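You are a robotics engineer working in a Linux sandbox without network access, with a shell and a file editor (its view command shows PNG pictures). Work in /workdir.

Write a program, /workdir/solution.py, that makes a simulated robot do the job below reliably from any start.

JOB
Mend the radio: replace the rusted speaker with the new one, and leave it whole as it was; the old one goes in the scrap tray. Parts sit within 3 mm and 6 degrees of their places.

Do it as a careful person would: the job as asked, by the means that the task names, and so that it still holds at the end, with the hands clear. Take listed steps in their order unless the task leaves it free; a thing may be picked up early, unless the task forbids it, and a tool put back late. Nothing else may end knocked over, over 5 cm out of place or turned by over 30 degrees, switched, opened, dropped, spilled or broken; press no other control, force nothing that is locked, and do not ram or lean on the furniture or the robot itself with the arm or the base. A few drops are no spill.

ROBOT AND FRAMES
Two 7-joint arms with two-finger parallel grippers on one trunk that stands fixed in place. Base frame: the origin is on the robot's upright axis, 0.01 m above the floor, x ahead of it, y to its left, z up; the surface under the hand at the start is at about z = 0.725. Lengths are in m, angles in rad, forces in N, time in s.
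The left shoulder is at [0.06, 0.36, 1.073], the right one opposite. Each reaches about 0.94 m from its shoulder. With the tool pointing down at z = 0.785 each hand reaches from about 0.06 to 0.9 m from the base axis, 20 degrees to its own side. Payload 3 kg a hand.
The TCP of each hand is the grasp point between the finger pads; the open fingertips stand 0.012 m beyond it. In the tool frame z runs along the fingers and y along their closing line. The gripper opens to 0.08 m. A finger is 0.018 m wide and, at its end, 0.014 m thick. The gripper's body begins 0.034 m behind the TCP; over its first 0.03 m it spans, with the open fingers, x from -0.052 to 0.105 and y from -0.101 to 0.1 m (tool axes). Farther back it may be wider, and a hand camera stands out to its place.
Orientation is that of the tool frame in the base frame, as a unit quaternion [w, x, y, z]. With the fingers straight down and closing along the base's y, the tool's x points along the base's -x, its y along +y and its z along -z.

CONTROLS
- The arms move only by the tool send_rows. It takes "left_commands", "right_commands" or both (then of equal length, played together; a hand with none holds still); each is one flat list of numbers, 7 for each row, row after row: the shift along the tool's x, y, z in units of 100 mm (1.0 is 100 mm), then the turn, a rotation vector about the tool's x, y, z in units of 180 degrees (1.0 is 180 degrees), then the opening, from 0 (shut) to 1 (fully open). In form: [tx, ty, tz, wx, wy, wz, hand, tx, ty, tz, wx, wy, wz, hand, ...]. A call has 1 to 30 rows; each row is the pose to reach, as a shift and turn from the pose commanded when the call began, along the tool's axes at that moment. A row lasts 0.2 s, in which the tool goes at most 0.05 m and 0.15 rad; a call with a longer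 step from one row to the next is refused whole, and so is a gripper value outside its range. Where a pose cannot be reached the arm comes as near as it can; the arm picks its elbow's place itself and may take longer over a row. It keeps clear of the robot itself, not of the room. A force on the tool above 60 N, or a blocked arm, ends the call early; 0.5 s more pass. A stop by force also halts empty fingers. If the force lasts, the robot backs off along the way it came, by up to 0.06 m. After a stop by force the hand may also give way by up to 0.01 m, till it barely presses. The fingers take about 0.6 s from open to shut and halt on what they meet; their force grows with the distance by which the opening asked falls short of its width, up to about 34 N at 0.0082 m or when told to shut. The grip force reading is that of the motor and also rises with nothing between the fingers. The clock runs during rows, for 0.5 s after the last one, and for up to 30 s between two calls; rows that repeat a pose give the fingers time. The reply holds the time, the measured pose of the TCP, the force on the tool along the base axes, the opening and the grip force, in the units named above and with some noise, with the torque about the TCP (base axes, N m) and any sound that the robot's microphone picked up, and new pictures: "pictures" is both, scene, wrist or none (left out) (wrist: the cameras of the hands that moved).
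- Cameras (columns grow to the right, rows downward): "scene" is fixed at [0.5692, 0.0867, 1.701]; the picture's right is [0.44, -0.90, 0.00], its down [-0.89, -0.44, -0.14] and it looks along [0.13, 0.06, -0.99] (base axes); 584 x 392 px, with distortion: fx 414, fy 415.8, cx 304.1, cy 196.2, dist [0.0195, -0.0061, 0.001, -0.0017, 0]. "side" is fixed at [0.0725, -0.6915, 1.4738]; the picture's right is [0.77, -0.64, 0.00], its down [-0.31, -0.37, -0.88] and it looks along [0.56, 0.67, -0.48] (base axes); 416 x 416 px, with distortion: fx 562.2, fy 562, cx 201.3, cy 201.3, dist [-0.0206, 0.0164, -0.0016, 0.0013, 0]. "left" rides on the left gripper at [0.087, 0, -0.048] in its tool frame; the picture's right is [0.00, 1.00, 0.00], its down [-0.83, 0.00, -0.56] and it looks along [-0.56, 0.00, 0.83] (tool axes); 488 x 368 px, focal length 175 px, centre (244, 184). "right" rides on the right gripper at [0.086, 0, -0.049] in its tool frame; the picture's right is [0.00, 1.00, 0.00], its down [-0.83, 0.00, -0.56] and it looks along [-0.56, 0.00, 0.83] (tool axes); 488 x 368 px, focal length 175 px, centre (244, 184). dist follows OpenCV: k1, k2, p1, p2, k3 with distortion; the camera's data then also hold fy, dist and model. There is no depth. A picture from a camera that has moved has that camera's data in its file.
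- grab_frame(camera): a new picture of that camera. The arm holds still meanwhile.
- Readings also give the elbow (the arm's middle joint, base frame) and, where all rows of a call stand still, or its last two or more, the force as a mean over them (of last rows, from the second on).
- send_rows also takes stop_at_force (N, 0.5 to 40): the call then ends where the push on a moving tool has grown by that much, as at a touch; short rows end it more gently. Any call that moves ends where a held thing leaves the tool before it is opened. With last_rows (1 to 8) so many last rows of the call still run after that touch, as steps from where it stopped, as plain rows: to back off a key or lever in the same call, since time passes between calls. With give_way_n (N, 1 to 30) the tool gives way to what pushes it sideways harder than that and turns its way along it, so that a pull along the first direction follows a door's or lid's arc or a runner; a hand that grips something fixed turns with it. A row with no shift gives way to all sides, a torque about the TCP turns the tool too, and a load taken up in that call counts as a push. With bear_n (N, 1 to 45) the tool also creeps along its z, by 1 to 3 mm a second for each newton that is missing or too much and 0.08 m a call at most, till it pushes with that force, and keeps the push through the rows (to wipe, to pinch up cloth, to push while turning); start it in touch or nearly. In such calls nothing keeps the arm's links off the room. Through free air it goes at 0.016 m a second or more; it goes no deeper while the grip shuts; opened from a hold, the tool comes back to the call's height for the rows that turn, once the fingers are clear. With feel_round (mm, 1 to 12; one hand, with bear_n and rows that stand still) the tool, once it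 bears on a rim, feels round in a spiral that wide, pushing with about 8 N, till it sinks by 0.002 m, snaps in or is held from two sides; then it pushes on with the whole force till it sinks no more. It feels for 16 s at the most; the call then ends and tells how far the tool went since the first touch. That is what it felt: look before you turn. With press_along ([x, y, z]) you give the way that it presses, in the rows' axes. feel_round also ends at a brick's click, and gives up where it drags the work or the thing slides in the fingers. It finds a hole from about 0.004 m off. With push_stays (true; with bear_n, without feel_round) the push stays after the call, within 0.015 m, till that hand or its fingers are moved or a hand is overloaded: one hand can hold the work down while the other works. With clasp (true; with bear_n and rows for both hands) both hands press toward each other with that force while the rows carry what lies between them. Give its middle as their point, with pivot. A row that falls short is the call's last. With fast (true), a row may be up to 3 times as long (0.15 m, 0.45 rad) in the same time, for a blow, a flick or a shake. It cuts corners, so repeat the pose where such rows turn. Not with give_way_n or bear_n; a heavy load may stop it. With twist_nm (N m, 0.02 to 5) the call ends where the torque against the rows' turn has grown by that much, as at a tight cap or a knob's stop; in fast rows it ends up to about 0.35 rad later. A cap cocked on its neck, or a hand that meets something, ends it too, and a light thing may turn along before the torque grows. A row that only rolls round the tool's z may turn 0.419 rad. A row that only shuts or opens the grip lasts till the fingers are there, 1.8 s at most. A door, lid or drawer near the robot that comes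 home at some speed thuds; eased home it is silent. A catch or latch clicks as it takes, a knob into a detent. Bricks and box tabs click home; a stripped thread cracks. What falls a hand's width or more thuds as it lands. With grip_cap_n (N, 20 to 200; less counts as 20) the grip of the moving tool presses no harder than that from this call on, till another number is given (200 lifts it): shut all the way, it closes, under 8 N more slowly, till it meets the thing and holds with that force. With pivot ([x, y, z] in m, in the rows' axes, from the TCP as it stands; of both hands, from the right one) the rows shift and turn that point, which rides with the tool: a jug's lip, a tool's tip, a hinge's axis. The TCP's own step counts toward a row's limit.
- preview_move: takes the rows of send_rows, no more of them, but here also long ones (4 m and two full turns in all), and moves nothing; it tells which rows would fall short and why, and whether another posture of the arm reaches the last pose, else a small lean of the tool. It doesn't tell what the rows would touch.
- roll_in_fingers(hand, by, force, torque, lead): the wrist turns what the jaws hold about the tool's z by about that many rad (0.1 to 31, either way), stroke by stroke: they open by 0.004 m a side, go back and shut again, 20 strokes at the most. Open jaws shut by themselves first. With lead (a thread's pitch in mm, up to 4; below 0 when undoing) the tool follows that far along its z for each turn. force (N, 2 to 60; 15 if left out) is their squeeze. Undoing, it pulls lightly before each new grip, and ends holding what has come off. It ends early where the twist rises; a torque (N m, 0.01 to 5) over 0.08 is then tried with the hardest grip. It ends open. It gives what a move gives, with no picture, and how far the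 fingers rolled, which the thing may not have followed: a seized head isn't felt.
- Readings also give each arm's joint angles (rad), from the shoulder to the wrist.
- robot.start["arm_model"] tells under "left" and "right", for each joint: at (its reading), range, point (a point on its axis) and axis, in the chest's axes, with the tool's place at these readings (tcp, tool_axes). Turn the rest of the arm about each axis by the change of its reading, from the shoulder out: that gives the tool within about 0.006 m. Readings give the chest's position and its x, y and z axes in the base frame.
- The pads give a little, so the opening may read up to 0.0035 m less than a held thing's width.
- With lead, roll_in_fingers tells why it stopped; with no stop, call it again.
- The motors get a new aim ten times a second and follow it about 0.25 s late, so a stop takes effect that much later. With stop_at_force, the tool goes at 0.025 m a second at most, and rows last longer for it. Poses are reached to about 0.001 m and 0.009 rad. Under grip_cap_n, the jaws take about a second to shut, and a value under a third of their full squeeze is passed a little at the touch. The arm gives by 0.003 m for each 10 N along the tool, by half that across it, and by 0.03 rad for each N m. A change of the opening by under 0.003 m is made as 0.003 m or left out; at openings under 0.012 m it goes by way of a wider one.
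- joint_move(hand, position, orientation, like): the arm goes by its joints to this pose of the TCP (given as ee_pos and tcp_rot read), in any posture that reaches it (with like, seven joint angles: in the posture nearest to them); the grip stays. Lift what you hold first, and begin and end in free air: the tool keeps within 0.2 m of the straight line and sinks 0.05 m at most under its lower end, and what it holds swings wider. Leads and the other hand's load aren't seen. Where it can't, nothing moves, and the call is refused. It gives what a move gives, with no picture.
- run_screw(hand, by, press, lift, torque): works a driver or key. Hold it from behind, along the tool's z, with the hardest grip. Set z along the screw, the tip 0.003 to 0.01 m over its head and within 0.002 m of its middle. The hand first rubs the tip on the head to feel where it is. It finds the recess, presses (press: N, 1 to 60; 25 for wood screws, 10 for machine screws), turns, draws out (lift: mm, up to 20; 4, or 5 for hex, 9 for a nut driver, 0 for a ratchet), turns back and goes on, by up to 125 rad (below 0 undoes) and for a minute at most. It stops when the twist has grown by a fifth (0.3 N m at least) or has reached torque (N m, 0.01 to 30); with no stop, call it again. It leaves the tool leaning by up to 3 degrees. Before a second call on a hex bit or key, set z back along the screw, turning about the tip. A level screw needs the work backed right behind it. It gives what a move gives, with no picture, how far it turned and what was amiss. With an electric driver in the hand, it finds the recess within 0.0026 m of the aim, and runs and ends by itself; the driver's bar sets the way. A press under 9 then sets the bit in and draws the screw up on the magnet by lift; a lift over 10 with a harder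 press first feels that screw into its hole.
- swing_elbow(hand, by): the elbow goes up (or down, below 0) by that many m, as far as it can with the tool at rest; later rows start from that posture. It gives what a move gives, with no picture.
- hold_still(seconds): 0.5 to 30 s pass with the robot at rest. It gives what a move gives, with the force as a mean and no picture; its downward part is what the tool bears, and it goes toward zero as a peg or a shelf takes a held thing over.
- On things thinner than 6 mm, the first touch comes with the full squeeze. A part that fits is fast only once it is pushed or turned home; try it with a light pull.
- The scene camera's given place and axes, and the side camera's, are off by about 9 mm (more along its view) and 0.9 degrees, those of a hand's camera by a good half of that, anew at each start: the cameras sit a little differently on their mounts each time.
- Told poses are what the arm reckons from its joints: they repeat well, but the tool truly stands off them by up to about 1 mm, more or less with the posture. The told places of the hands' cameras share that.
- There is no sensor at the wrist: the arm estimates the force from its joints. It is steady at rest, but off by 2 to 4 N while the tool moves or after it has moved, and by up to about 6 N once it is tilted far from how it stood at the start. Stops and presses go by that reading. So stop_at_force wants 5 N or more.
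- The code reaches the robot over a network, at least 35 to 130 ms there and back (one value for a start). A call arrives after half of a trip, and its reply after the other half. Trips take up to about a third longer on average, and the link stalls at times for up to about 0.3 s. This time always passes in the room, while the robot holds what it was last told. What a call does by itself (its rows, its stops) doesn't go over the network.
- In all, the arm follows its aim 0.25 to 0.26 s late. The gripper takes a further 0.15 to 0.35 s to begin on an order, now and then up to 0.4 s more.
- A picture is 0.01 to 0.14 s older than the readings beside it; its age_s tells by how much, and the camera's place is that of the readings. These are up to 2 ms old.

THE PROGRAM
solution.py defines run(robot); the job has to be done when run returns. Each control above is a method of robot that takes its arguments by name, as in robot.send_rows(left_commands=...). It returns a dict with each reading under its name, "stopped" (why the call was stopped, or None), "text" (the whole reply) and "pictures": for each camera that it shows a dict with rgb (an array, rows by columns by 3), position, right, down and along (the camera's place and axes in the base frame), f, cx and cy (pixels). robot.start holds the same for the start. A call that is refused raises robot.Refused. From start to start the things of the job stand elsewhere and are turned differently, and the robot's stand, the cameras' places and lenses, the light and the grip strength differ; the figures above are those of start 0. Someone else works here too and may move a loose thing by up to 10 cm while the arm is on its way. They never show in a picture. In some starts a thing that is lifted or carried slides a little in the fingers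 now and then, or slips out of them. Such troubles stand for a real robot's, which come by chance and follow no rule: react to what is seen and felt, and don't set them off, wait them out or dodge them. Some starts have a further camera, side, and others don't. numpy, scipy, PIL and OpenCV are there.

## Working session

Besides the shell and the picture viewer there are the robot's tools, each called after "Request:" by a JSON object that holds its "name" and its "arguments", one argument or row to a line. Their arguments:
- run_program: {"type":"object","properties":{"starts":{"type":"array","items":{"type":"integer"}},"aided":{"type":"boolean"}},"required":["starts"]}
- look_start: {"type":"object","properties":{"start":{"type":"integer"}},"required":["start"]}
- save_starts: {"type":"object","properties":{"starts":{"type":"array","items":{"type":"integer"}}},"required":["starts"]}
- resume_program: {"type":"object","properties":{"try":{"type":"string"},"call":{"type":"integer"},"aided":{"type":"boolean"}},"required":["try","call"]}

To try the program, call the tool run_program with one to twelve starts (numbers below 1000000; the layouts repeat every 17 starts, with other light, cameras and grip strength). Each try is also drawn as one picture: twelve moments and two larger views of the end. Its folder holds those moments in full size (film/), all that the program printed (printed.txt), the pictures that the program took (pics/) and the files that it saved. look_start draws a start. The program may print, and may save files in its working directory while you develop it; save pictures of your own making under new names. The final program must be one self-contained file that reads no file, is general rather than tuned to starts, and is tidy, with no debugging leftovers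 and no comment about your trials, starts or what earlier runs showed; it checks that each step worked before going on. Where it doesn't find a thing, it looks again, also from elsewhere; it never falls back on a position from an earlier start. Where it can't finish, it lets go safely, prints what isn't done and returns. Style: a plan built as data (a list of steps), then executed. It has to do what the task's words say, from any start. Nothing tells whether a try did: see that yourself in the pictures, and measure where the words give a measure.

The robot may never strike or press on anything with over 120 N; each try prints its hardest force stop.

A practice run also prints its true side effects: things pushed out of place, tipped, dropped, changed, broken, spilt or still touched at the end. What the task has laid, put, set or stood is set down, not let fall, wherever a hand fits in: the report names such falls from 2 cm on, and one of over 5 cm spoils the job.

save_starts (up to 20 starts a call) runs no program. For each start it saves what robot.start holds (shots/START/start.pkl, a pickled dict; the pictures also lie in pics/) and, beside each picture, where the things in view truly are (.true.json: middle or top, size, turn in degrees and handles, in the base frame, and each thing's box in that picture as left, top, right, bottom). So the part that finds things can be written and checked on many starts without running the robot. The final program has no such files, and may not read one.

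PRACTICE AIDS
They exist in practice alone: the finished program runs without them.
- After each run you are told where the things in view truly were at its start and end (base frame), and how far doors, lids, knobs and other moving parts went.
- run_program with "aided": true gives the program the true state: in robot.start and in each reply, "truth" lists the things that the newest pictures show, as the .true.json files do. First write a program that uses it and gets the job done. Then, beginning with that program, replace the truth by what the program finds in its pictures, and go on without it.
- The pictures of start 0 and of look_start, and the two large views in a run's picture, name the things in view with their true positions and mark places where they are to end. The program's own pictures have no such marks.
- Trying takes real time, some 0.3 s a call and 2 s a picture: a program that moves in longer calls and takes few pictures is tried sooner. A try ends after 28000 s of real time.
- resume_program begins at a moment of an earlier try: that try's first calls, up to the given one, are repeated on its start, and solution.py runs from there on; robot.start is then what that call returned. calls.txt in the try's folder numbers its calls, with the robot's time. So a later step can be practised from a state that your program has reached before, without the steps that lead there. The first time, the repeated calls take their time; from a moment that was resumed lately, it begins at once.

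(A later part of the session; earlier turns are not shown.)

```bash
cd /workdir && sed -n 300,355p src/f_job.py; cat src/e_search.py src/e_spinch.py
```

```text
    # -- things that have fallen or been moved

    def surroundings(self, thing):
        things = [*self.standing(thing), Thing(FITTINGS, self.radio.pose, self.radio.scale)]
        return [other for other in things if apart(other.pose, thing.pose)[0] < other.radius + thing.radius + 120]

    def choose_pinch(self, thing):
        """An arm and a pinch for a thing that lies anyhow, or None; after a miss, likely another one."""
        if thing is self.radio and tilt_of(thing.pose) < 35:
            tool = tool_for(thing, RADIO_GRIP) @ at(z=-14)
            return self.left, Pinch(0, tool, RADIO_GRIP.width * thing.scale, 80, 14)
        unknown = self.obstacles(*self.things.values())
        jitter = 3 * self.misses['pinch', thing.name]
        options = [(pinch.cost + 6 * (arm is self.right) + jitter * self.random.normal(), arm, pinch)
                   for pinch in pinches(thing, self.surroundings(thing), self.table)
                   for arm in (self.left, self.right) if abs(yaw_of(pinch.tool)) < WRIST
                   and min(arm.spare_reach(pinch.tool @ at(z=back)) for back in (0, -55)) > 8]
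        return next(((arm, pinch) for _, arm, pinch in sorted(options, key=lambda option: option[0])
                     if not self.clash(pinch.tool, pinch.opening, unknown)), None)

    def close_on(self, arm, thing, pinch):
        """Slides the open fingers round a thing and takes it."""
        near = pinch.tool @ at(z=-3)
        if arm.move(near, step=5, touch=8):
            arm.advance(-50, step=8)
            raise Trouble(f'the hand met something on its way to the {thing.name}')
        arm.settle(near, 0.7)
        if arm.advance(pinch.depth + 3, step=3, touch=7):
            arm.advance(-0.7)
        if not arm.shut_on(pinch.width, 6):
            arm.advance(-50, step=8)
            raise Trouble(f'the fingers missed the {thing.name}')
        offset = inv(arm.pose) @ thing.pose
        thing.carrier, thing.offset = arm, at(y=(inv(pinch.tool) @ arm.pose)[1, 3]) @ offset
        thing.lost, thing.askew = False, True

    def drag_free(self, thing):
        """With the fingertips on its top, draws a thing away from what stands higher round it."""
        arm, middle = self.left, (thing.pose @ thing.middle)[:3, 3]
        higher = cv2.GaussianBlur(np.float32(self.obstacles(thing) > middle[2] - self.table + 3), (0, 0), 3)
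        near = norm(self.AREA - middle[:2], axis=2) < 19
        shift = at(*self.AREA[near][higher[near].argmin()] - middle[:2])
        steps = np.array(list(itertools.product(*[range(-16, 17, 4)] * 2, range(-120, 121, 15), (0, 20, -20))))
        tools = np.array([at(*middle + (x, y, 0)) @ pointing_down(yaw, lean) for x, y, yaw, lean in steps])
        own = free_travel(tools, hand_points(0), [thing])
        room = np.minimum(*(free_travel(ends, hand_points(0), self.surroundings(thing), 1.2) - own
                            for ends in (tools, shift @ tools)))
        cost = norm(steps * (1, 1, 0.02, 0.4), axis=1) - 5 * np.minimum(room, 2) + 999 * (arm.spare_reach(tools) < 8)
        self.travel(arm, tools[cost.argmin()] @ at(z=own[cost.argmin()] - 50), 0)
        if arm.advance(60, step=5, touch=6):
            arm.move(shift @ arm.aim, step=3, touch=14)
        arm.rise(60, step=8)

    def hand_over(self, thing):
        """Rights a thing that is held upside down by passing it to the other hand."""
        giver = thing.carrier

# ---------------------------------------------------------------- searching for a thing that lies any way up

Clue = namedtuple('Clue', 'view rays reach gains known')
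Lie = namedtuple('Lie', 'credit edges colours pose')
SQUARE_TURNS = motion([(0, 0, 0, *turn) for turn in Rotation.create_group('O').as_rotvec(degrees=True)])


def squared(pose):
    """A pose turned so that the nearest of its axes is plumb."""
    axis = pose[:3, np.abs(pose[2, :3]).argmax()]
    return at(*pose[:3, 3]) @ swing(axis, (0, 0, np.sign(axis[2]))) @ at(*-pose[:3, 3]) @ pose


class Search:
    """Looks for a thing in that part of some pictures which the known things leave unexplained."""

    HEIGHTS = np.arange(5, 70, 14)

    def __init__(self, bench, thing, views):
        self.bench, self.thing, self.views = bench, bench.whole(thing), views
        self.others = bench.standing(thing)
        self.from_middle = inv(self.thing.middle) @ thing.size
        relief = bench.relief(self.others)
        self.known = widen(np.uint8(bench.bare | (relief > 0)), 6) * bench.table_top()
        self.lowest, self.highest = bench.table - widen(-relief, 2), bench.table + widen(relief, 2)

    def clue(self, view, points):
        """For rays toward these points: what each solid's colour would gain over what is known."""
        rays, pixels = unit(points - view.eye), view.project(points)
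        reach, expected, _ = cast(view.eye, rays, self.others + view.hands)
        to_table = (self.bench.table - 1 - view.eye[2]) / np.minimum(rays[:, 2], -1e-3)
        reach = np.minimum(reach, to_table)
        ends = view.eye + reach[:, None] * rays
        shows = {colour: view.read(view.colour_maps, LAYER.get('shaded ' + colour, layer), pixels)
                 for colour, layer in LAYER.items()}
        explained = sum((expected == colour) * shown for colour, shown in shows.items())
        in_radio = np.all(np.abs(carry(inv(self.bench.radio.frame), ends)) < (30, 70, 16), 1)
        explained[in_radio & (expected == self.thing.shape.colour)] *= 0.35
        colours = [solid.colour for solid in self.thing.shape.solids]
        shows['any'] = np.maximum(shows[colours[0]], explained)
        gains = np.array([np.maximum(shows[colour], 0.35) - explained for colour in colours])
        reach *= view.inside(pixels) & (expected != 'hand')
        return Clue(view, *map(np.float32, (rays, reach, gains, self.known[self.bench.cells(ends)])))

    def places(self, near, within=240):
        """The likeliest places of its middle."""
        bench, spread = self.bench, self.thing.radius / self.bench.CELL
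        distance = norm(bench.AREA - near[:2], axis=2)
        merit = np.zeros((len(self.HEIGHTS), *distance.shape), np.float32)
        for layer, height in zip(merit, self.HEIGHTS):
            points = bench.plane(height)[distance < within]
            seen, own, alike = sums = np.zeros((3, *distance.shape), np.float32)
            for view in self.views:
                clue = self.clue(view, points)
                shown = clue.reach > norm(points - view.eye, axis=1) - 3
                gain = shown * np.maximum(clue.gains[0] - 0.25, -0.1)
                sums[:, distance < within] += [shown, gain * clue.known, gain]
            layer[:] = (cv2.GaussianBlur(own / np.maximum(seen, 2.5), (0, 0), spread / 3)
                        - cv2.GaussianBlur(alike / np.maximum(seen, 2.5), (0, 0), spread))
        merit *= (distance < within) * np.exp(-distance / within)
        places, least = [], max(0.4 * merit.max(), 0.04)
        while len(places) < 4 and merit.max() > least:
            layer, row, column = np.unravel_index(merit.argmax(), merit.shape)
            places.append(bench.plane(self.HEIGHTS[layer])[row, column])
            merit[:, norm(bench.AREA - places[-1][:2], axis=2) < self.thing.radius] = 0
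        return places

    def colour_gain(self, clues, middles, some=slice(None)):
        """For poses of its middle: how well it explains the colours, less for hovering or being sunk."""
        frames = middles @ self.from_middle
        back, total = np.float32(inv(frames)), 0
        for view, rays, reach, gains, known in clues:
            origins = np.float32(carry(back, view.eye[None])).transpose(2, 0, 1)
            local = back[:, :3, :3].transpose(1, 0, 2) @ rays[some].T
            nearest, gain = reach[some], 0
            for solid, gained in zip(self.thing.shape.solids, gains[:, some] * known[some]):
                start = enter(solid, origins, local)[0]
                gain, nearest = np.where(start < nearest, gained, gain), np.minimum(start, nearest)
            total += gain.mean(1) / len(clues)
        points = carry(frames, self.thing.shape.corner[::5])
        cells = self.bench.cells(points)
        sunk, hovering = (self.lowest[cells] - points[..., 2]).max(1), (points[..., 2] - self.highest[cells]).min(1)
        return total - 0.015 * np.maximum(np.maximum(sunk, hovering) - 2, 0)

    def edge_gain(self, middles, first=0):
        """For poses of its middle: how much of what faces the cameras lies on edges."""
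        shape, frames, total = self.thing.shape, middles @ self.from_middle, 0
        some = slice(first, None, len(shape.corner) // 70 + 1)
        edges = Outline(shape.corner[some], shape.tangent[some], 1)
        for view in self.views:
            sight = carry(inv(frames), view.eye[None]) - edges.points
            shows = np.maximum(*((sight * face[some]).sum(2) for face in (shape.face_a, shape.face_b))) > 0
            found = view.edges_at(*view.trace(inv(view.camera) @ frames, edges))
            total += (found * shows).sum(1) / np.maximum(shows.sum(1), 10) / len(self.views)
        return total

    def climb(self, clues, place):
        """From each of the square ways to lie, goes by random steps toward a better match; best first."""
        def merit(middles, quarter):
            flat = middles.reshape(-1, 4, 4)
            gain = self.colour_gain(clues, flat, slice(quarter, None, 4)) + 0.5 * self.edge_gain(flat, quarter)
            return gain.reshape(middles.shape[:-2])

        radius, sides = self.thing.radius, self.thing.shape.high - self.thing.shape.low
        stride = np.array([radius] * 3 + [*57 / np.sqrt(np.maximum(1 - unit(sides) ** 2, 0.16))])
        starts = at(*place) @ lattice(None, None, None, None, None, (45, 15)) @ SQUARE_TURNS[:, None]
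        middles = starts[np.arange(len(starts)), merit(starts, 0).argmax(1)]
        for turn, share in enumerate(np.geomspace(0.3, 0.015, 36)):
            steps = share * stride * self.bench.random.normal(size=(len(middles), 24, 6))
            steps[:, 0] = 0
            best = np.argsort(-merit(middles[:, None] @ motion(steps), turn % 4))[:, :4, None]
            middles = middles @ motion([0.4, 0.3, 0.2, 0.1] @ np.take_along_axis(steps, best, 1))
        return middles[np.argsort(-merit(middles, 0) - merit(middles, 2))]

    def polish(self, clues, middle, tilt):
        """Lays the outline on the edges, tilting it by about that much at most."""
        for reaches in ((5, 4, 3), (2.5, 2, 1.5)):
            trial, pivot = self.thing.moved_to(middle @ inv(self.thing.middle)), at(*middle[:3, 3])
            sightings = [(view, outline(trial, view.eye, self.others + view.hands)) for view in self.views]

            def to_cameras(steps):
                frame = pivot @ motion(steps) @ inv(pivot) @ trial.frame
                return [inv(view.camera) @ frame for view in self.views]

            steps, shares = fit(sightings, to_cameras, (2, 2, 2, tilt, tilt, 5), reaches)
            middle = pivot @ motion(steps) @ inv(pivot) @ middle
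        lengths = [edges.weights @ view.inside(view.project(carry(trial.frame, edges.points)))
                   for view, edges in sightings]
        credit = np.mean(np.subtract(shares, 0.65) * lengths) / (2 * trial.radius)
        colours = self.colour_gain(clues, middle[None])[0]
        pose = middle @ inv(trial.middle)
        distance, angle = apart(self.thing.pose, pose)
        odds = 0.04 * (tilt == 0) - np.clip(distance / 600 - 0.1, 0, 0.2) - angle / 6000 * (not trial.shape.symmetric)
        return Lie(credit + colours + odds, np.mean(shares), colours, pose)

    def best_lie(self, near):
        """The thing's pose, or None; of equal matches, one that is square and near its last pose."""
        places, lies = self.places(near), [Lie(0, 0, 0, None)]
        if self.thing.shape.round:
            cavity = carry(self.bench.radio.frame, np.array([(0, y, 14) for y in (-36, -12, 12, 36)]))
            places += [place for place in cavity if norm(place[:2] - near[:2]) < 100]
        for count, place in enumerate(places):
            if count > 1 and max(lie.credit for lie in lies) > 0.55:
                break
            points = self.bench.random.normal(place, 0.5 * self.thing.radius + 4, (1800, 3))
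            clues = [self.clue(view, points) for view in self.views]
            middles = self.climb(clues, place)
            upright = middles[:, 2, 2] > 0
            for middle in (*middles[upright][:6], *middles[~upright][:6]):
                lies += [self.polish(clues, middle, 5), self.polish(clues, squared(middle), 0)]
        best = max(lies, key=lambda lie: lie.credit)
        return best.pose if best.colours > 0.1 and best.edges + best.colours > 0.75 else None

# ---------------------------------------------------------------- gripping a thing that lies any way up

Pinch = namedtuple('Pinch', 'cost tool width opening depth')
FROM_BELOW = 110  # a tool that is turned further than this from a thing's top holds it upside down


def free_travel(tools, points, things, margin=0):
    """How far each tool can go along its z before one of these points on it meets a thing."""
    starts, travel = carry(tools @ at(z=-200), points), np.full(len(tools), 400.0)
    for thing in things:
        back = inv(thing.frame)
        origins, rays = carry(back, starts).T, (back[:3, :3] @ tools[:, :3, 2].T)[:, None]
        for solid in thing.shape.solids:
            grown = solid._replace(low=solid.low - margin, high=solid.high + margin)
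            travel = np.minimum(travel, enter(grown, origins, rays)[0].min(0))
    return travel - 200


def opposite_faces(thing):
    """For each pair of faces: their normal, their distance and points midway between them."""
    for solid in thing.shape.solids:
        half = (solid.high - solid.low) / 2
        if solid.colour == 'any' or half.min() < 0.5:
            continue
        sides = [(spin, 0) for spin in range(0, 180, 15)] if solid.round else [(0, 0), (0, 1)]
        for spin, axis in [*sides, (0, 2)]:
            frame = thing.frame @ at(*solid.low + half, spin)
            extents = half * ((0, 0, 1) if solid.round and axis == 0 else np.arange(3) != axis)
            points = np.array(list(itertools.product(*(np.linspace(-e, e, int(e + 1.9)) for e in extents))))
            if solid.round:
                points = points[norm(points[:, :2], axis=1) <= half[0]]
            yield unit(frame[:3, axis]), 2 * thing.scale * half[axis], carry(frame, points)


def approaches(normal, points):
    """Tool poses from above that close along a normal, with the fingertips level with the first points."""
    tools = []
    for closing, lean in itertools.product((normal, -normal), (0, 12, -12, 24, -24, 35, -36, -50)):
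        turn = pointing_down(np.degrees(np.arctan2(-closing[0], closing[1])), lean)
        turn = swing(turn[:3, 1], closing) @ turn
        x, y, z = carry(inv(turn), points).T
        for along in np.linspace(x.min() - 3, x.max() + 3, 3 + 2 * int(np.ptp(x) / 16)):
            tools.append(turn @ at(along, y[0], z[np.abs(x - along) < 6].min() - fingertip_depth(0)))
    return np.array(tools)


def pinches(thing, obstacles, floor):
    """The ways to take a thing between two fingers among obstacles, best first."""
    found = []
    for normal, width, points in opposite_faces(thing):
        if width > 68 or abs(normal[2]) > 0.75:
            continue
        tools = approaches(normal, points)
        local = inv(thing.pose) @ tools
        slant, turned = (np.degrees(np.arccos(np.clip(-poses[:, 2, 2], -1, 1))) for poses in (tools, local))
        cost = 0.15 * slant + 0.3 * np.abs((inv(local) @ thing.middle)[:, 0, 3])
        cost += np.where(turned < FROM_BELOW, 0.3 * np.maximum(turned - 25, 0), 30 + 0.2 * (180 - turned))
        cost += 6 * (np.ptp(points @ thing.pose[:3, 2]) < 5) + 10 * np.abs(local[:, 2, 1])
        for play in (14, 9, 5):
            hand = np.concatenate([hand_points(width + play), hand_points(width + 2)])
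            to_floor = (carry(tools, hand)[..., 2].min(1) - floor - 1 - slant / 15) / -tools[:, 2, 2]
            depth = reduce(np.minimum, (free_travel(tools, hand, obstacles, 1.2), to_floor,
                                        free_travel(tools, hand, [thing]) - 0.7, 9))
            total = cost + 3 * np.maximum(7.5 - depth, 0) + 70 / play
            found += [Pinch(total[k], tools[k], width, width + play, depth[k]) for k in np.flatnonzero(depth > 4)]
    return sorted(found, key=lambda pinch: pinch.cost)
```

```bash
cd /workdir && cat src/d_arm.py src/b_shapes.py; cat dev/x_slip.py; cat mkdev.sh; cat dev/log.py
```

```text
# ---------------------------------------------------------------- arms

PLAIN_POSTURE = [0, 0.2, 0, 2.2, 0, 0.8, 0]


class Trouble(Exception):
    """Something did not go as planned; the step may be tried again."""


def fingertip_depth(lean):
    """How far below the TCP the fingers end."""
    return 12 * np.cos(np.radians(lean)) + 9 * abs(np.sin(np.radians(lean)))


def hand_points(opening):
    """Points on the underside of a hand, in the tool's frame."""
    points = [(x, side * (opening / 2 + y), np.interp(y, (14, 14.1, 25, 32), (12, -5, -21, -34)))
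              for x in np.linspace(-9, 9, 5) for side in (1, -1) for y in np.arange(0.5, 30, 3.3)]
    points += [(x, y, np.interp(x, (-50, -36, 45, 105), (-43, -34, -34, -55)))
               for x in range(-50, 110, 14) for y in range(-98, 99, 14) if abs(x) < 40 or abs(y) < 45]
    return np.array(points)


class Arm:
    def __init__(self, robot, side, hear):
        self.robot, self.side, self.hear = robot, side, hear
        self.sign = 1 if side == 'left' else -1
        self.shoulder = 1000 * np.array(robot.start['chest position']) + [60, 360 * self.sign, 0]
        self.load = None  # the width of what it holds
        self.read(robot.start)
        self.aim, self.opening = self.pose, self.width
        self.lens = None

    def read(self, reply):
        w, x, y, z = reply[self.side + '_tcp_rot']
        turn = Rotation.from_quat([x, y, z, w]).as_rotvec(degrees=True)
        self.pose = motion([*1000 * np.array(reply[self.side + '_ee_pos']), *turn])
        self.force = np.array(reply[self.side + '_wrist_force'])
        self.width = 1000 * reply[self.side + '_grip_width']
        self.joints = reply[self.side + '_joint angles']

    def spare_reach(self, tool):
        """How much farther the wrist could stretch with the tool at this pose."""
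        axis = tool[..., :3, 2]
        to_shoulder = self.shoulder - (tool[..., :3, 3] - 207 * axis)
        return 719 - np.hypot(norm(np.cross(to_shoulder, axis), axis=-1) - 88, (to_shoulder * axis).sum(-1))

    def within_reach(self, tool):
        """This pose, drawn toward the shoulder as far as is needed."""
        while self.spare_reach(tool) < 25:
            tool = at(*10 * unit(self.shoulder[:2] - tool[:2, 3])) @ tool
        return tool

    def hand(self, tool):
        fingers = [Thing(FINGER, tool @ at(yaw=turn) @ at(y=self.width / 2)) for turn in (0, 180)]
        return [*fingers, Thing(PALM, tool)]

    def move(self, *waypoints, opening=None, step=45, touch=None, rest=0):
        """Goes through the waypoints; tells whether a touch of that force ended the move."""
        if opening is not None:
            self.opening, self.load = min(opening, 80), None
        poses = []
        for first, last in zip((self.aim, *waypoints), waypoints):
            distance, angle = apart(first, last)
            count = int(max(distance / step, angle / 8)) + 1
            poses += [between(first, last, row / count) for row in range(1, count + 1)]
        poses += poses[-1:] * rest
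        return any(self.send(poses[row:row + 30], touch) for row in range(0, len(poses), 30))

    def send(self, poses, touch):
        rows = [[*steps_of(inv(self.aim) @ pose) / [100, 100, 100, 180, 180, 180],
                 np.clip(self.opening / 80, 0, 1)] for pose in poses]
        options = {self.side + '_commands': np.ravel(rows).tolist()}
        if touch:
            options['stop_at_force'] = touch
        reply = self.robot.send_rows(**options)
        self.read(reply)
        self.hear(reply['text'])
        stop = reply['stopped'] or ''
        if self.load and ('left the tool' in stop or abs(self.width - self.load) > min(6, 0.8 * self.load)):
            self.load, stop = None, f'the load slipped in the {self.side} hand'
        if not stop and 'out of reach' not in reply['text']:
            self.aim = between(poses[-1], self.pose, 0.3 * (norm(self.force) < 8))  # keeps drift out
            return False
        if touch and 'as much as was asked' in stop:
            way, gone = ((pose - self.aim)[:3, 3] for pose in (poses[-1], self.pose))
            self.aim = between(self.aim, poses[-1], gone @ way / max(way @ way, 1))
            return True
        self.aim = self.pose
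        raise Trouble(stop or f'the {self.side} hand fell short of its aim')

    def rise(self, height, **options):
        return self.move(raised(self.aim, height), **options)

    def advance(self, distance, **options):
        return self.move(self.aim @ at(z=distance), **options)

    def strain(self, push):
        """With the fingers in touch: one step toward a purely vertical push, or pull if below zero."""
        give = np.clip((self.force - (0, 0, push)) * (0.15, 0.15, 0.35), -5, 5)
        self.move(at(*give) @ self.aim, step=1.5)

    def open_to(self, opening):
        self.move(self.aim, opening=opening, rest=1)

    def shut_on(self, width, leeway):
        """Shuts the fingers; tells whether they hold something of about that width, else opens them again."""
        opening = self.opening
        self.open_to(0)
        if max(width - 4, 0.4) < self.width < width + leeway:
            self.load = self.width
        else:
            self.open_to(opening)
        return self.load is not None

    def settle(self, goal, tolerance):
        """Trims away what the joints' friction has left between the tool and its goal."""
        for _ in range(8):
            if norm(steps_of(inv(self.pose) @ goal) * [1, 1, 0.2, 0.3, 0.3, 1]) < tolerance:
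                break
            self.move(goal)

    def unwind(self):
        """In free air: leaves a posture in which the shoulder is wound far round."""
        if abs(self.joints[0]) + abs(self.joints[2]) > 1.5:
            x, y, z, w = Rotation.from_matrix(self.pose[:3, :3]).as_quat().tolist()
            self.read(self.robot.joint_move(hand=self.side, position=(self.pose[:3, 3] / 1000).tolist(),
                                            orientation=[w, x, y, z], like=PLAIN_POSTURE))
            self.aim = self.pose


# The radio's frame: x across it, y toward the antenna, z up from under the middle of its cavity.
# These are its proportions; its size is measured.
HOUSING = Shape(
    box(30.5, 70.5, (0.5, 3), 'black'),
    box((-31.6, -30), (-71.4, 73), (0, 38.4), 'black', 1.2),
    box((30, 31.6), (-71.4, 73), (0, 38.4), 'black', 1.2),
    box(31.6, (-71.4, -70), (0, 38.4), 'black', 1.2),
    box(31.7, (69.7, 91.3), (0, 51.8), 'black', 3),
    box(5.8, (76.7, 84.6), (51.8, 59), 'black', 0.6),
    box((12.5, 24.7), (103, 178), (20.6, 32.8), 'black', 6),
    box((-27, -13), (84, 111), (19.7, 33.7), 'black', 7),
    box((-8.5, 4), (85, 110), (20.5, 33), 'black', 6),
    box((-34.4, -31), (-0.1, 30), (24.6, 34.3), 'orange', 0.7),
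    box(19.9, (18.3, 56), (6.4, 8.4), 'silver'),
    box((-31.7, -31.6), (-56.8, -15.5), (23.7, 33.2), 'silver'))
FITTINGS = Shape(  # inside the housing; they hardly show, but fingers would meet them
    box(22, (-53.3, -9.3), (3, 8), 'black'),
    *[box(30, y, (3, 17), 'black') for y in ((-70, -63.5), (63.5, 70))],
    *[box(x, y, (3, 31.8), 'black') for x in ((-30, -23.6), (23.6, 30)) for y in ((-70, -62), (62, 70))])
CLIP = Shape(
    box(13.05, (-55.7, 35.5), (0, 2.8), 'orange', 0.5),
    box(13.1, (35.5, 55.7), (0, 11.8), 'orange', 1),
    box(6.6, (40.8, 50.2), (-0.05, 0.05), 'any'))
BATTERY = Shape(
    box(29.1, 44, (0, 17.3), 'grey', 3.1),
    box(3.8, (-33.5, -8.5), (17.2, 17.35), 'silver'))
CHASSIS = Shape(
    box(29.15, 68.8, (0, 3), 'silver', 0.4),
    box(14, (20.2, 57.2), (1, 20), 'silver', 1.5))
CAN = Shape(
    box(13.8, 16.9, (0, 10.8), 'brass'),
    box(12, 15.1, (-0.05, 0.05), 'any'))
BOARD = Shape(
    box(28.4, 61, (0, 2), 'green'),
    box(22.4, 68.2, (0, 2), 'green'),
    box(11.15, 14.3, (1, 10.7), 'black', 0.8),
    box((-12.3, -2.5), (-45.3, -35.7), (1.9, 2.05), 'black'),
    box((6.3, 14.5), (-46.3, -38.7), (1.9, 2.05), 'black'),
    box((-1.7, 12.7), (39.3, 53.2), (1.9, 2.05), 'black'))
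RING = Shape(
    drum(20.4, (0, 1.8), 'silver', 0.3),
    drum(15.05, (1.8, 9.6), 'silver', 0.3),
    drum(11.7, (-0.05, 9.65), 'any'))
NEW_SPEAKER, OLD_SPEAKER = (Shape(drum(20.3, (0, 4), colour), drum(11, (4, 12.5), colour))
                            for colour in ('silver', 'rust'))
HOLDER = Shape(
    box(45.1, 107.3, (-8, 0), 'blue', 1),
    box((-44.5, -32.9), 50.4, (0, 13.9), 'blue', 1),
    box((32.9, 44.5), 50.4, (0, 13.9), 'blue', 1),
    box(25.3, (-84.5, -72.4), (0, 6.1), 'blue', 1),
    box(25.3, (92.4, 104.8), (0, 6.1), 'blue', 1),
    box(12.5, 130, (-7.9, -5), 'any'))

# One finger in the tool's frame, y counted from its pad: what it hides, and its sharp edges.
FINGER = Shape(
    box(10, (-1, 15.5), (-8, 10), 'hand'),
    box(10, (7, 22), (-15, -5), 'hand'),
    box(10, (10, 28), (-23, -14), 'hand'),
    box(12, (6, 32), (-40, -22), 'hand'))
PALM = Shape(box(18, 100, (-70, -35), 'hand'))
FINGER_EDGES = [
    ((9, 9.1, -5), (9, 9.1, 7.5)), ((9, 14, -5), (9, 14, 7.5)), ((9, 1, 9), (9, 13, 9)),
    ((-9, 1, -5.9), (-9, 7, -5.9)), ((-7, 8.4, -5.9), (7, 8.4, -5.9)),
    ((9, 16.4, -8), (9, 25.1, -21)), ((-9, 8.6, -8), (-9, 15.35, -21))]
FINGER_WHITE = [(11.5, -3), (11.5, 0), (11.5, 3), (11.5, 6), (15, -10), (18, -14), (20, -17)]
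CAMERA_PLACE, CAMERA_ELEVATION = np.array([87, 0, -48]), 56

TABLE_HEIGHT = 733  # a first guess
TRAY_FLOOR, TRAY_RIM, HOLDER_FLOOR = 4, 22, 8
LEDGE_DISTANCE = 32.2  # from the speaker's middle
LOOKOUTS = np.array([(740, 600), (750, 420), (750, 240), (740, 60), (700, -120)])


def tray_shape(a, b):
    walls = [(a, (b - 4, b)), (a, (-b, 4 - b)), ((a - 4, a), b), ((-a, 4 - a), b)]
    return Shape(box(a, b, (0, TRAY_FLOOR), 'red'), *[box(x, y, (0, TRAY_RIM), 'red') for x, y in walls])


# y: where along the thing; floor: the height on it that the fingertips stay above; yaw: the tool's.
Grip = namedtuple('Grip', 'y floor width yaw lean', defaults=(0,))
# A snap fit is pulled by one hand's grip while the other's fingers, so far apart, hold the radio down.
Snap = namedtuple('Snap', 'puller pull down')
# home: y and z in the radio; entry: how far above that its guides begin;
# grips: the first is the one to fit it with; base: the loose part under it; hugs: it fits round that.
Part = namedtuple('Part', 'shape home entry grips snap base hugs', defaults=(None, None, False))

RADIO_GRIP = Grip(42, 23, 64, -90)
PARTS = {
    'clip': Part(CLIP, (35.3, 52), 7, [Grip(45.6, 3, 20.2, 0), Grip(45.6, 2, 26.2, -90)],
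                 Snap('left', Grip(46, 1, 26.2, -90, 34), Grip(38, 38.4, 40, 90, 27))),
    'battery': Part(BATTERY, (-24.6, 34.7), 17, [Grip(0, 5, 58, -90)],
                    Snap('right', Grip(28, 5, 58, 90, 35), Grip(35, 51.8, 0, -90, 40))),
    'chassis': Part(CHASSIS, (0, 31.8), 7, [Grip(33, 7.2, 28, -90), Grip(38.7, 5, 37, 0)],
                    Snap('left', Grip(49, 7, 28, -90, 34), Grip(13, 38.4, 40, 90, 36)), base='can'),
    'can': Part(CAN, (0, 19), 9, [Grip(0, 2.5, 33.8, 0), Grip(0, 1, 27.6, -90)], base='board', hugs=True),
    'board': Part(BOARD, (0, 17), 22, [Grip(0, 3, 28.2, 0), Grip(0, 3, 22.3, -90)], base='ring'),
    'ring': Part(RING, (-31.3, 7), 9, [Grip(0, 1.8, 30, 0)], base='new speaker', hugs=True),
    'old speaker': Part(OLD_SPEAKER, (-31.3, 3), 5, [Grip(0, 4, 21.7, 0)]),
    'new speaker': Part(NEW_SPEAKER, (-31.3, 3), 5, [Grip(0, 4, 21.7, 0)]),
}
SNAP_FITS = ['chassis', 'battery', 'clip']  # from the inside out



# ---- practice only: lets go of loads at random moments
_P=dict(rate=0.3,most=2,only=None); _N=Counter(); _send=Arm.send
def _slipping(arm,poses,touch):
    job=_S['job']; thing=job and job.held_by(arm)
    rng=_S.setdefault('rng',np.random.default_rng(int(abs(arm.robot.start['left_ee_pos'][0])*1e5)+_P.get('seed',0)+int(arm.robot.start['pictures']['left']['rgb'].sum()%1000)))
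    who=_sys._getframe(3).f_code.co_name
    who=_sys._getframe(4).f_code.co_name if who=='rise' else who
    if (thing and arm.load is not None and not touch and who in('travel','lift') and _N[thing.name]<_P['most']
            and (not _P['only'] or thing.name in _P['only']) and rng.random()<_P['rate']*(0.4 if who=='lift' else 1)):
        _N[thing.name]+=1; k=int(rng.integers(len(poses))); ps=(list(poses)+[poses[-1]]*4)[:k+4]
        rows=[[*steps_of(inv(arm.aim)@p)/[100,100,100,180,180,180],min(1,(arm.width+5)/80) if k<=i<k+2 else 0] for i,p in enumerate(ps)]
        arm.read(arm.robot.send_rows(**{arm.side+'_commands':np.ravel(rows).tolist()})); arm.aim=arm.pose
        _p('INJECT',thing.name,who,k,len(poses))
        _send(arm,[arm.aim]*2,None)
        poses=poses[k+4:] or poses[-1:]
    return _send(arm,poses,touch)
Arm.send=_slipping
_print=print
def print(*a): (_p('!!',*a) if 'slipped' in str(a[0]) or str(a[0]).startswith(('still','lower_into')) else _print(*a))
#!/bin/bash
cd /workdir; cat src/[a-z]_*.py dev/log.py "$@" > solution.py; python3 -m py_compile solution.py

# ================= development instrumentation =================
import pickle as _pk, time as _tm, traceback as _tb, builtins as _bi, sys as _sys
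Arm.push=property(lambda a:a.force[2])
np.set_printoptions(precision=2,suppress=True,linewidth=200)
_S=dict(job=None,n=0,calls=0,truth={},t=0,depth=0,short=[])
_LOG=open('log.txt','w')
def _p(*a): _bi.print('%4d %s'%(_S['calls'],' '*_S['depth']),*a,file=_LOG,flush=True)
def print(*a): _p('!!',*a); _bi.print('[%d]'%_S['calls'],*[str(x)[:150] for x in a])
def _f(p): s=steps_of(p); return '(%.1f %.1f %.1f y%.1f t%.1f)'%(*s[:3],yaw_of(p),min(tilt_of(p),180-tilt_of(p)))
_TN={'radio':'radio housing','clip':'belt clip','battery':'flat battery pack','chassis':'radio chassis','can':'shield can','board':'circuit board','ring':'retainer','old speaker':'d speaker','new speaker':'new speaker','tray':'scrap tray'}
def _true(thing,pose=None):
    t=[v for k,v in _S['truth'].items() if k.endswith(_TN.get(thing.name,'?'))]
    if not t: return ''
    t=t[0]; pose=thing.pose if pose is None else pose; sh=HOUSING if thing.name=='radio' else thing.shape
    c=carry(pose,((sh.low+sh.high)/2*thing.scale)[None])[0]
    return 'TRUE d%s yaw%+.1f tilt %s'%((c-np.array(t['centre'])*1000).round(1),0 if sh.round else wrap(yaw_of(pose)-t.get('yaw',0)-90,180),t.get('tilt'))
class _Robot:
    def __init__(s,r): s.r=r; s.start=r.start; s.Refused=r.Refused
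    def __getattr__(s,k):
        def f(**kw):
            rep=getattr(s.r,k)(**kw); _S['calls']+=1
            if k=='grab_frame':
                _S['pic']=rep['pictures'][kw['camera']]; tr=rep.get('truth') or []
                _S['truth']={t['name']:t for t in (tr.get('things') if isinstance(tr,dict) else tr) if 'centre' in t}
            else:
                _S['t']=rep.get('time',_S['t'])
                ex=[l for l in rep['text'].split('\n') if not l.startswith(('time','left_','right_','chest','left joints','right joints','stops so far')) and 'as much as was asked;' not in l]
                if ex: _p('   text:',ex)
            return rep
        return f
def _wrap(cls,name,after=None,before=None):
    f=getattr(cls,name)
    def g(self,*a,**k):
        ctx=before(self,*a,**k) if before else None
        _S['depth']+=1
        try: r=f(self,*a,**k)
        finally: _S['depth']-=1
        if after: after(self,r,ctx,*a,**k)
        return r
    g.__name__=name; setattr(cls,name,g)
def _state(job):
    key=lambda c:None if c is None else getattr(c,'side',None) or c.name
    return dict(table=job.table,bare=np.packbits(job.bare),snapped=list(job.snapped),places=dict(job.places),
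      things={n:dict(solids=[tuple(s) for s in t.shape.solids],offset=t.offset,pose=t.pose,scale=t.scale,carrier=key(t.carrier),lost=t.lost,extra=dict(askew=t.askew,fallen=t.fallen)) for n,t in job.things.items()},
      arms={a.side:dict(pose=a.pose,aim=a.aim,width=a.width,opening=a.opening,load=a.load,lens=a.lens and dict(vars(a.lens))) for a in (job.left,job.right)})
def _look(job,view,ctx,arm):
    _S['n']+=1; view.n=_S['n']; pic={k:v for k,v in _S['pic'].items()}
    pic['rgb']=cv2.imencode('.png',pic['rgb'])[1]
    _pk.dump(dict(pic=pic,side=arm.side,truth=_S['truth'],state=_state(job),call=_S['calls']),open('v%03d.pkl'%view.n,'wb'))
_wrap(Bench,'look',_look)
_refine=refine
def refine(*a,**k):
    r=_refine(*a,**k); _S.setdefault('m',[]).append(r); return r
def _q(): m=_S.pop('m',[]); return ' '.join('e%.2f c%.2f'%(r.edges,r.colours) for r in m[-2:])
def _b(job,thing,*a,**k): _S['m']=[]; return thing.pose
def _single(p0):
    m=_S.get('m'); return steps_of(inv(p0)@m[0].pose)[[0,1,2,5]] if m else ''
_wrap(Bench,'track',lambda job,r,p0,thing,view,*a,**k:_p('track v%d'%view.n,thing.name,r,_f(thing.pose),'single',_single(p0),'joint',steps_of(inv(p0)@thing.pose)[[0,1,5]],_q(),_true(thing)),_b)
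def _bh(job,arm,view): _S['m']=[]; _S['v']=view.n; return job.held_by(arm).offset
_wrap(Bench,'track_held',lambda job,r,o,arm,view:_p('held v%d'%view.n,job.held_by(arm).name,'wide',steps_of(inv(view.tool)@_S['m'][1].pose@inv(o))[[0,2,4]],'SLID' if job.held_by(arm).askew else '','used',steps_of(job.held_by(arm).offset@inv(o)),_q(),_true(job.held_by(arm))),_bh)
_wrap(Bench,'find',lambda job,r,c,thing,*a:_p('found',thing.name,_f(thing.pose),_true(thing)),_b)
_wrap(Search,'polish',lambda s,r,c,*a:_S['lies'].append(r))
def _lie(s,r,c,near):
    L=sorted(_S['lies'],key=lambda l:-l.credit)
    if not L: return _p('lie v%d'%_S['n'],s.thing.name,'no places')
    b=L[0]; alt=next((o for o in L if o.pose[:3,2]@b.pose[:3,2]<0.9 or norm(o.pose[:3,3]-b.pose[:3,3])>6),Lie(0,0,0,np.eye(4)))
    _p('lie v%d'%_S['n'],s.thing.name,r is not None,'c%.2f e%.2f g%.2f tilt %.0f'%(*b[:3],tilt_of(b.pose)),'at',(inv(s.bench.radio.pose)@b.pose@s.thing.middle)[:3,3].round(),'alt c%.2f t%.0f'%(alt[0],tilt_of(alt.pose)),_true(s.thing,b.pose))
_wrap(Search,'best_lie',_lie,lambda *a:_S.update(lies=[]))
_wrap(Job,'rests_well',lambda job,r,c,thing:_p('rests',thing.name,r,bool(thing.carrier)))
_wrap(Job,'close_on',lambda job,r,c,arm,thing,p:_p('pinched w%.1f'%arm.width,steps_of(inv(p.tool)@arm.pose)[:3]),lambda job,arm,thing,p:_p('PINCH',arm.side,thing.name,'cost %.0f'%p.cost,_f(p.tool),'w%.1f o%.1f d%.1f'%p[2:]))
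_wrap(Arm,'unwind',lambda arm,r,c:c!=list(arm.joints) and print('UNWIND',arm.side,c[:3],arm.joints[:3]),lambda arm:list(arm.joints))
_wrap(Job,'drag_free',before=lambda job,thing:print('DRAG',thing.name))
_wrap(Job,'hand_over',before=lambda job,thing:print('HANDOVER',thing.name))
_wrap(Job,'set_down',before=lambda job,thing,place,lie:tilt_of(lie)>1 and _p('LAID tilt %.0f'%tilt_of(lie),_f(place@lie@inv(thing.offset))))
_wrap(Bench,'check_tray',before=lambda job,view:_p('tray score %.2f'%view.colour_score(inv(view.camera)@job.tray.frame,patches(job.tray,view.eye,job.others(job.tray)+view.hands))))
_wrap(Bench,'find_radio',lambda job,r,c,views:_p('find_radio v%d'%_S['n'],_f(r.pose),r.scale,'best %.2f'%max(m.edges+m.colours for m in _S['m']),_true(r)))
_wrap(Job,'choose_places',lambda job,r,c:_p('PLACES',*[k+_f(p) for k,p in job.places.items()]))
_wrap(Bench,'find_tray',lambda job,r,c,views:_p('find_tray',_f(job.tray.pose),job.tray.shape.high,_true(job.tray)))
_wrap(Bench,'measure_lens',lambda job,r,c,arm,pic:_p('lens',arm.side,steps_of(arm.lens.error),arm.lens.white))
_wrap(Bench,'measure_radio',lambda job,r,c,*a:_p('radio',_f(job.radio.pose),'s %.4f'%job.radio.scale,'lens',steps_of(job.left.lens.error),_true(job.radio)))
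_wrap(Arm,'settle',lambda arm,r,c,goal,*a,**k:_p('settle',arm.side,_S['calls']-c,steps_of(inv(arm.pose)@goal),'aim',steps_of(inv(arm.pose)@arm.aim),'spare %.0f'%arm.spare_reach(goal)),lambda *a,**k:_S['calls'])
_wrap(Job,'grasp',lambda job,r,c,arm,thing,grip,*a,**k:_p('grasp',thing.name,arm.side,tuple(grip),'dw %.1f'%(arm.width-grip.width*thing.scale),'off',steps_of(inv(arm.pose)@tool_for(thing,grip))[:3]))
_wrap(Job,'let_go',before=lambda job,arm,pose,*a,**k:_p('let_go',job.held_by(arm).name,_f(pose),'held at',steps_of(inv(pose)@job.held_by(arm).pose),'push %.1f'%arm.push))
_wrap(Job,'lower_into',lambda job,r,c,thing,place,*a,**k:(_p if r else print)('lower_into',thing.name,r,'touch at',steps_of(inv(place)@_S['touch']@thing.offset)))
_MV=open('moves.txt','w')
def _sent(arm,r,c,poses,touch):
    _S.update(touch=arm.pose) if touch else _S.update(least=min(_S.get('least',0),arm.push))
    _bi.print(_S['calls'],arm.side,next(n for n in (_sys._getframe(k).f_code.co_name for k in range(5,9)) if n not in ('move','<genexpr>')),len(poses),touch,r,'aim',_f(arm.aim),'pose',_f(arm.pose),'F %.0f %.0f %.1f w %.1f'%(*arm.force,arm.width),'j %.1f %.1f %.1f'%tuple(arm.joints[:3]),file=_MV,flush=True)
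_wrap(Arm,'send',_sent)
_wrap(Job,'still_there',lambda job,r,c,thing,view:(_p if r else print)('still v%d'%view.n,thing.name,r,_q(),_true(thing)),_b)
_wrap(Job,'touch_down',lambda job,r,c,arm,goal,*a,**k:_p('touch_down',arm.side,'dz %.1f'%(arm.pose[2,3]-goal[2,3]+1)))
_wrap(Job,'bear_down',lambda job,r,c,arm,f:f==54 and _p('bear_down',arm.side,'%.1f'%arm.push,job.snapped))
_wrap(Bench,'measure_table',lambda job,r,c:_p('TABLE %.1f'%job.table,_f(job.left.pose),[t['foot_top_z'][0] for k,t in _S['truth'].items() if k=='new speaker']))
_wrap(Job,'pull_off',lambda job,r,c,thing:_p('POP',thing.name,'%.1f'%_S['least']),lambda *a:_S.update(least=0))
PLAN=[(getattr(Job,s[0].__name__),*s[1:]) for s in PLAN]
_attempt=attempt
def attempt(job,step,*a,**k):
    _S['job']=job; _p('== STEP',describe(step),'t=%.0f'%_S['t'],'real %.0f'%(_tm.time()-_S['t0']),'cpu %.0f'%_tm.process_time())
    _pk.dump(_state(job),open('s%03d.pkl'%_S['calls'],'wb'))
    return _attempt(job,step,*a,**k)
_run=run
def run(robot):
    _S['t0']=_tm.time()
    try: _run(_Robot(robot))
    except Exception: _p(_tb.format_exc()); _bi.print(_tb.format_exc()[-700:])
    _bi.print('calls',_S['calls'],'pics',_S['n'],'sim %.0f real %.0f'%(_S['t'],_tm.time()-_S['t0']))
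```

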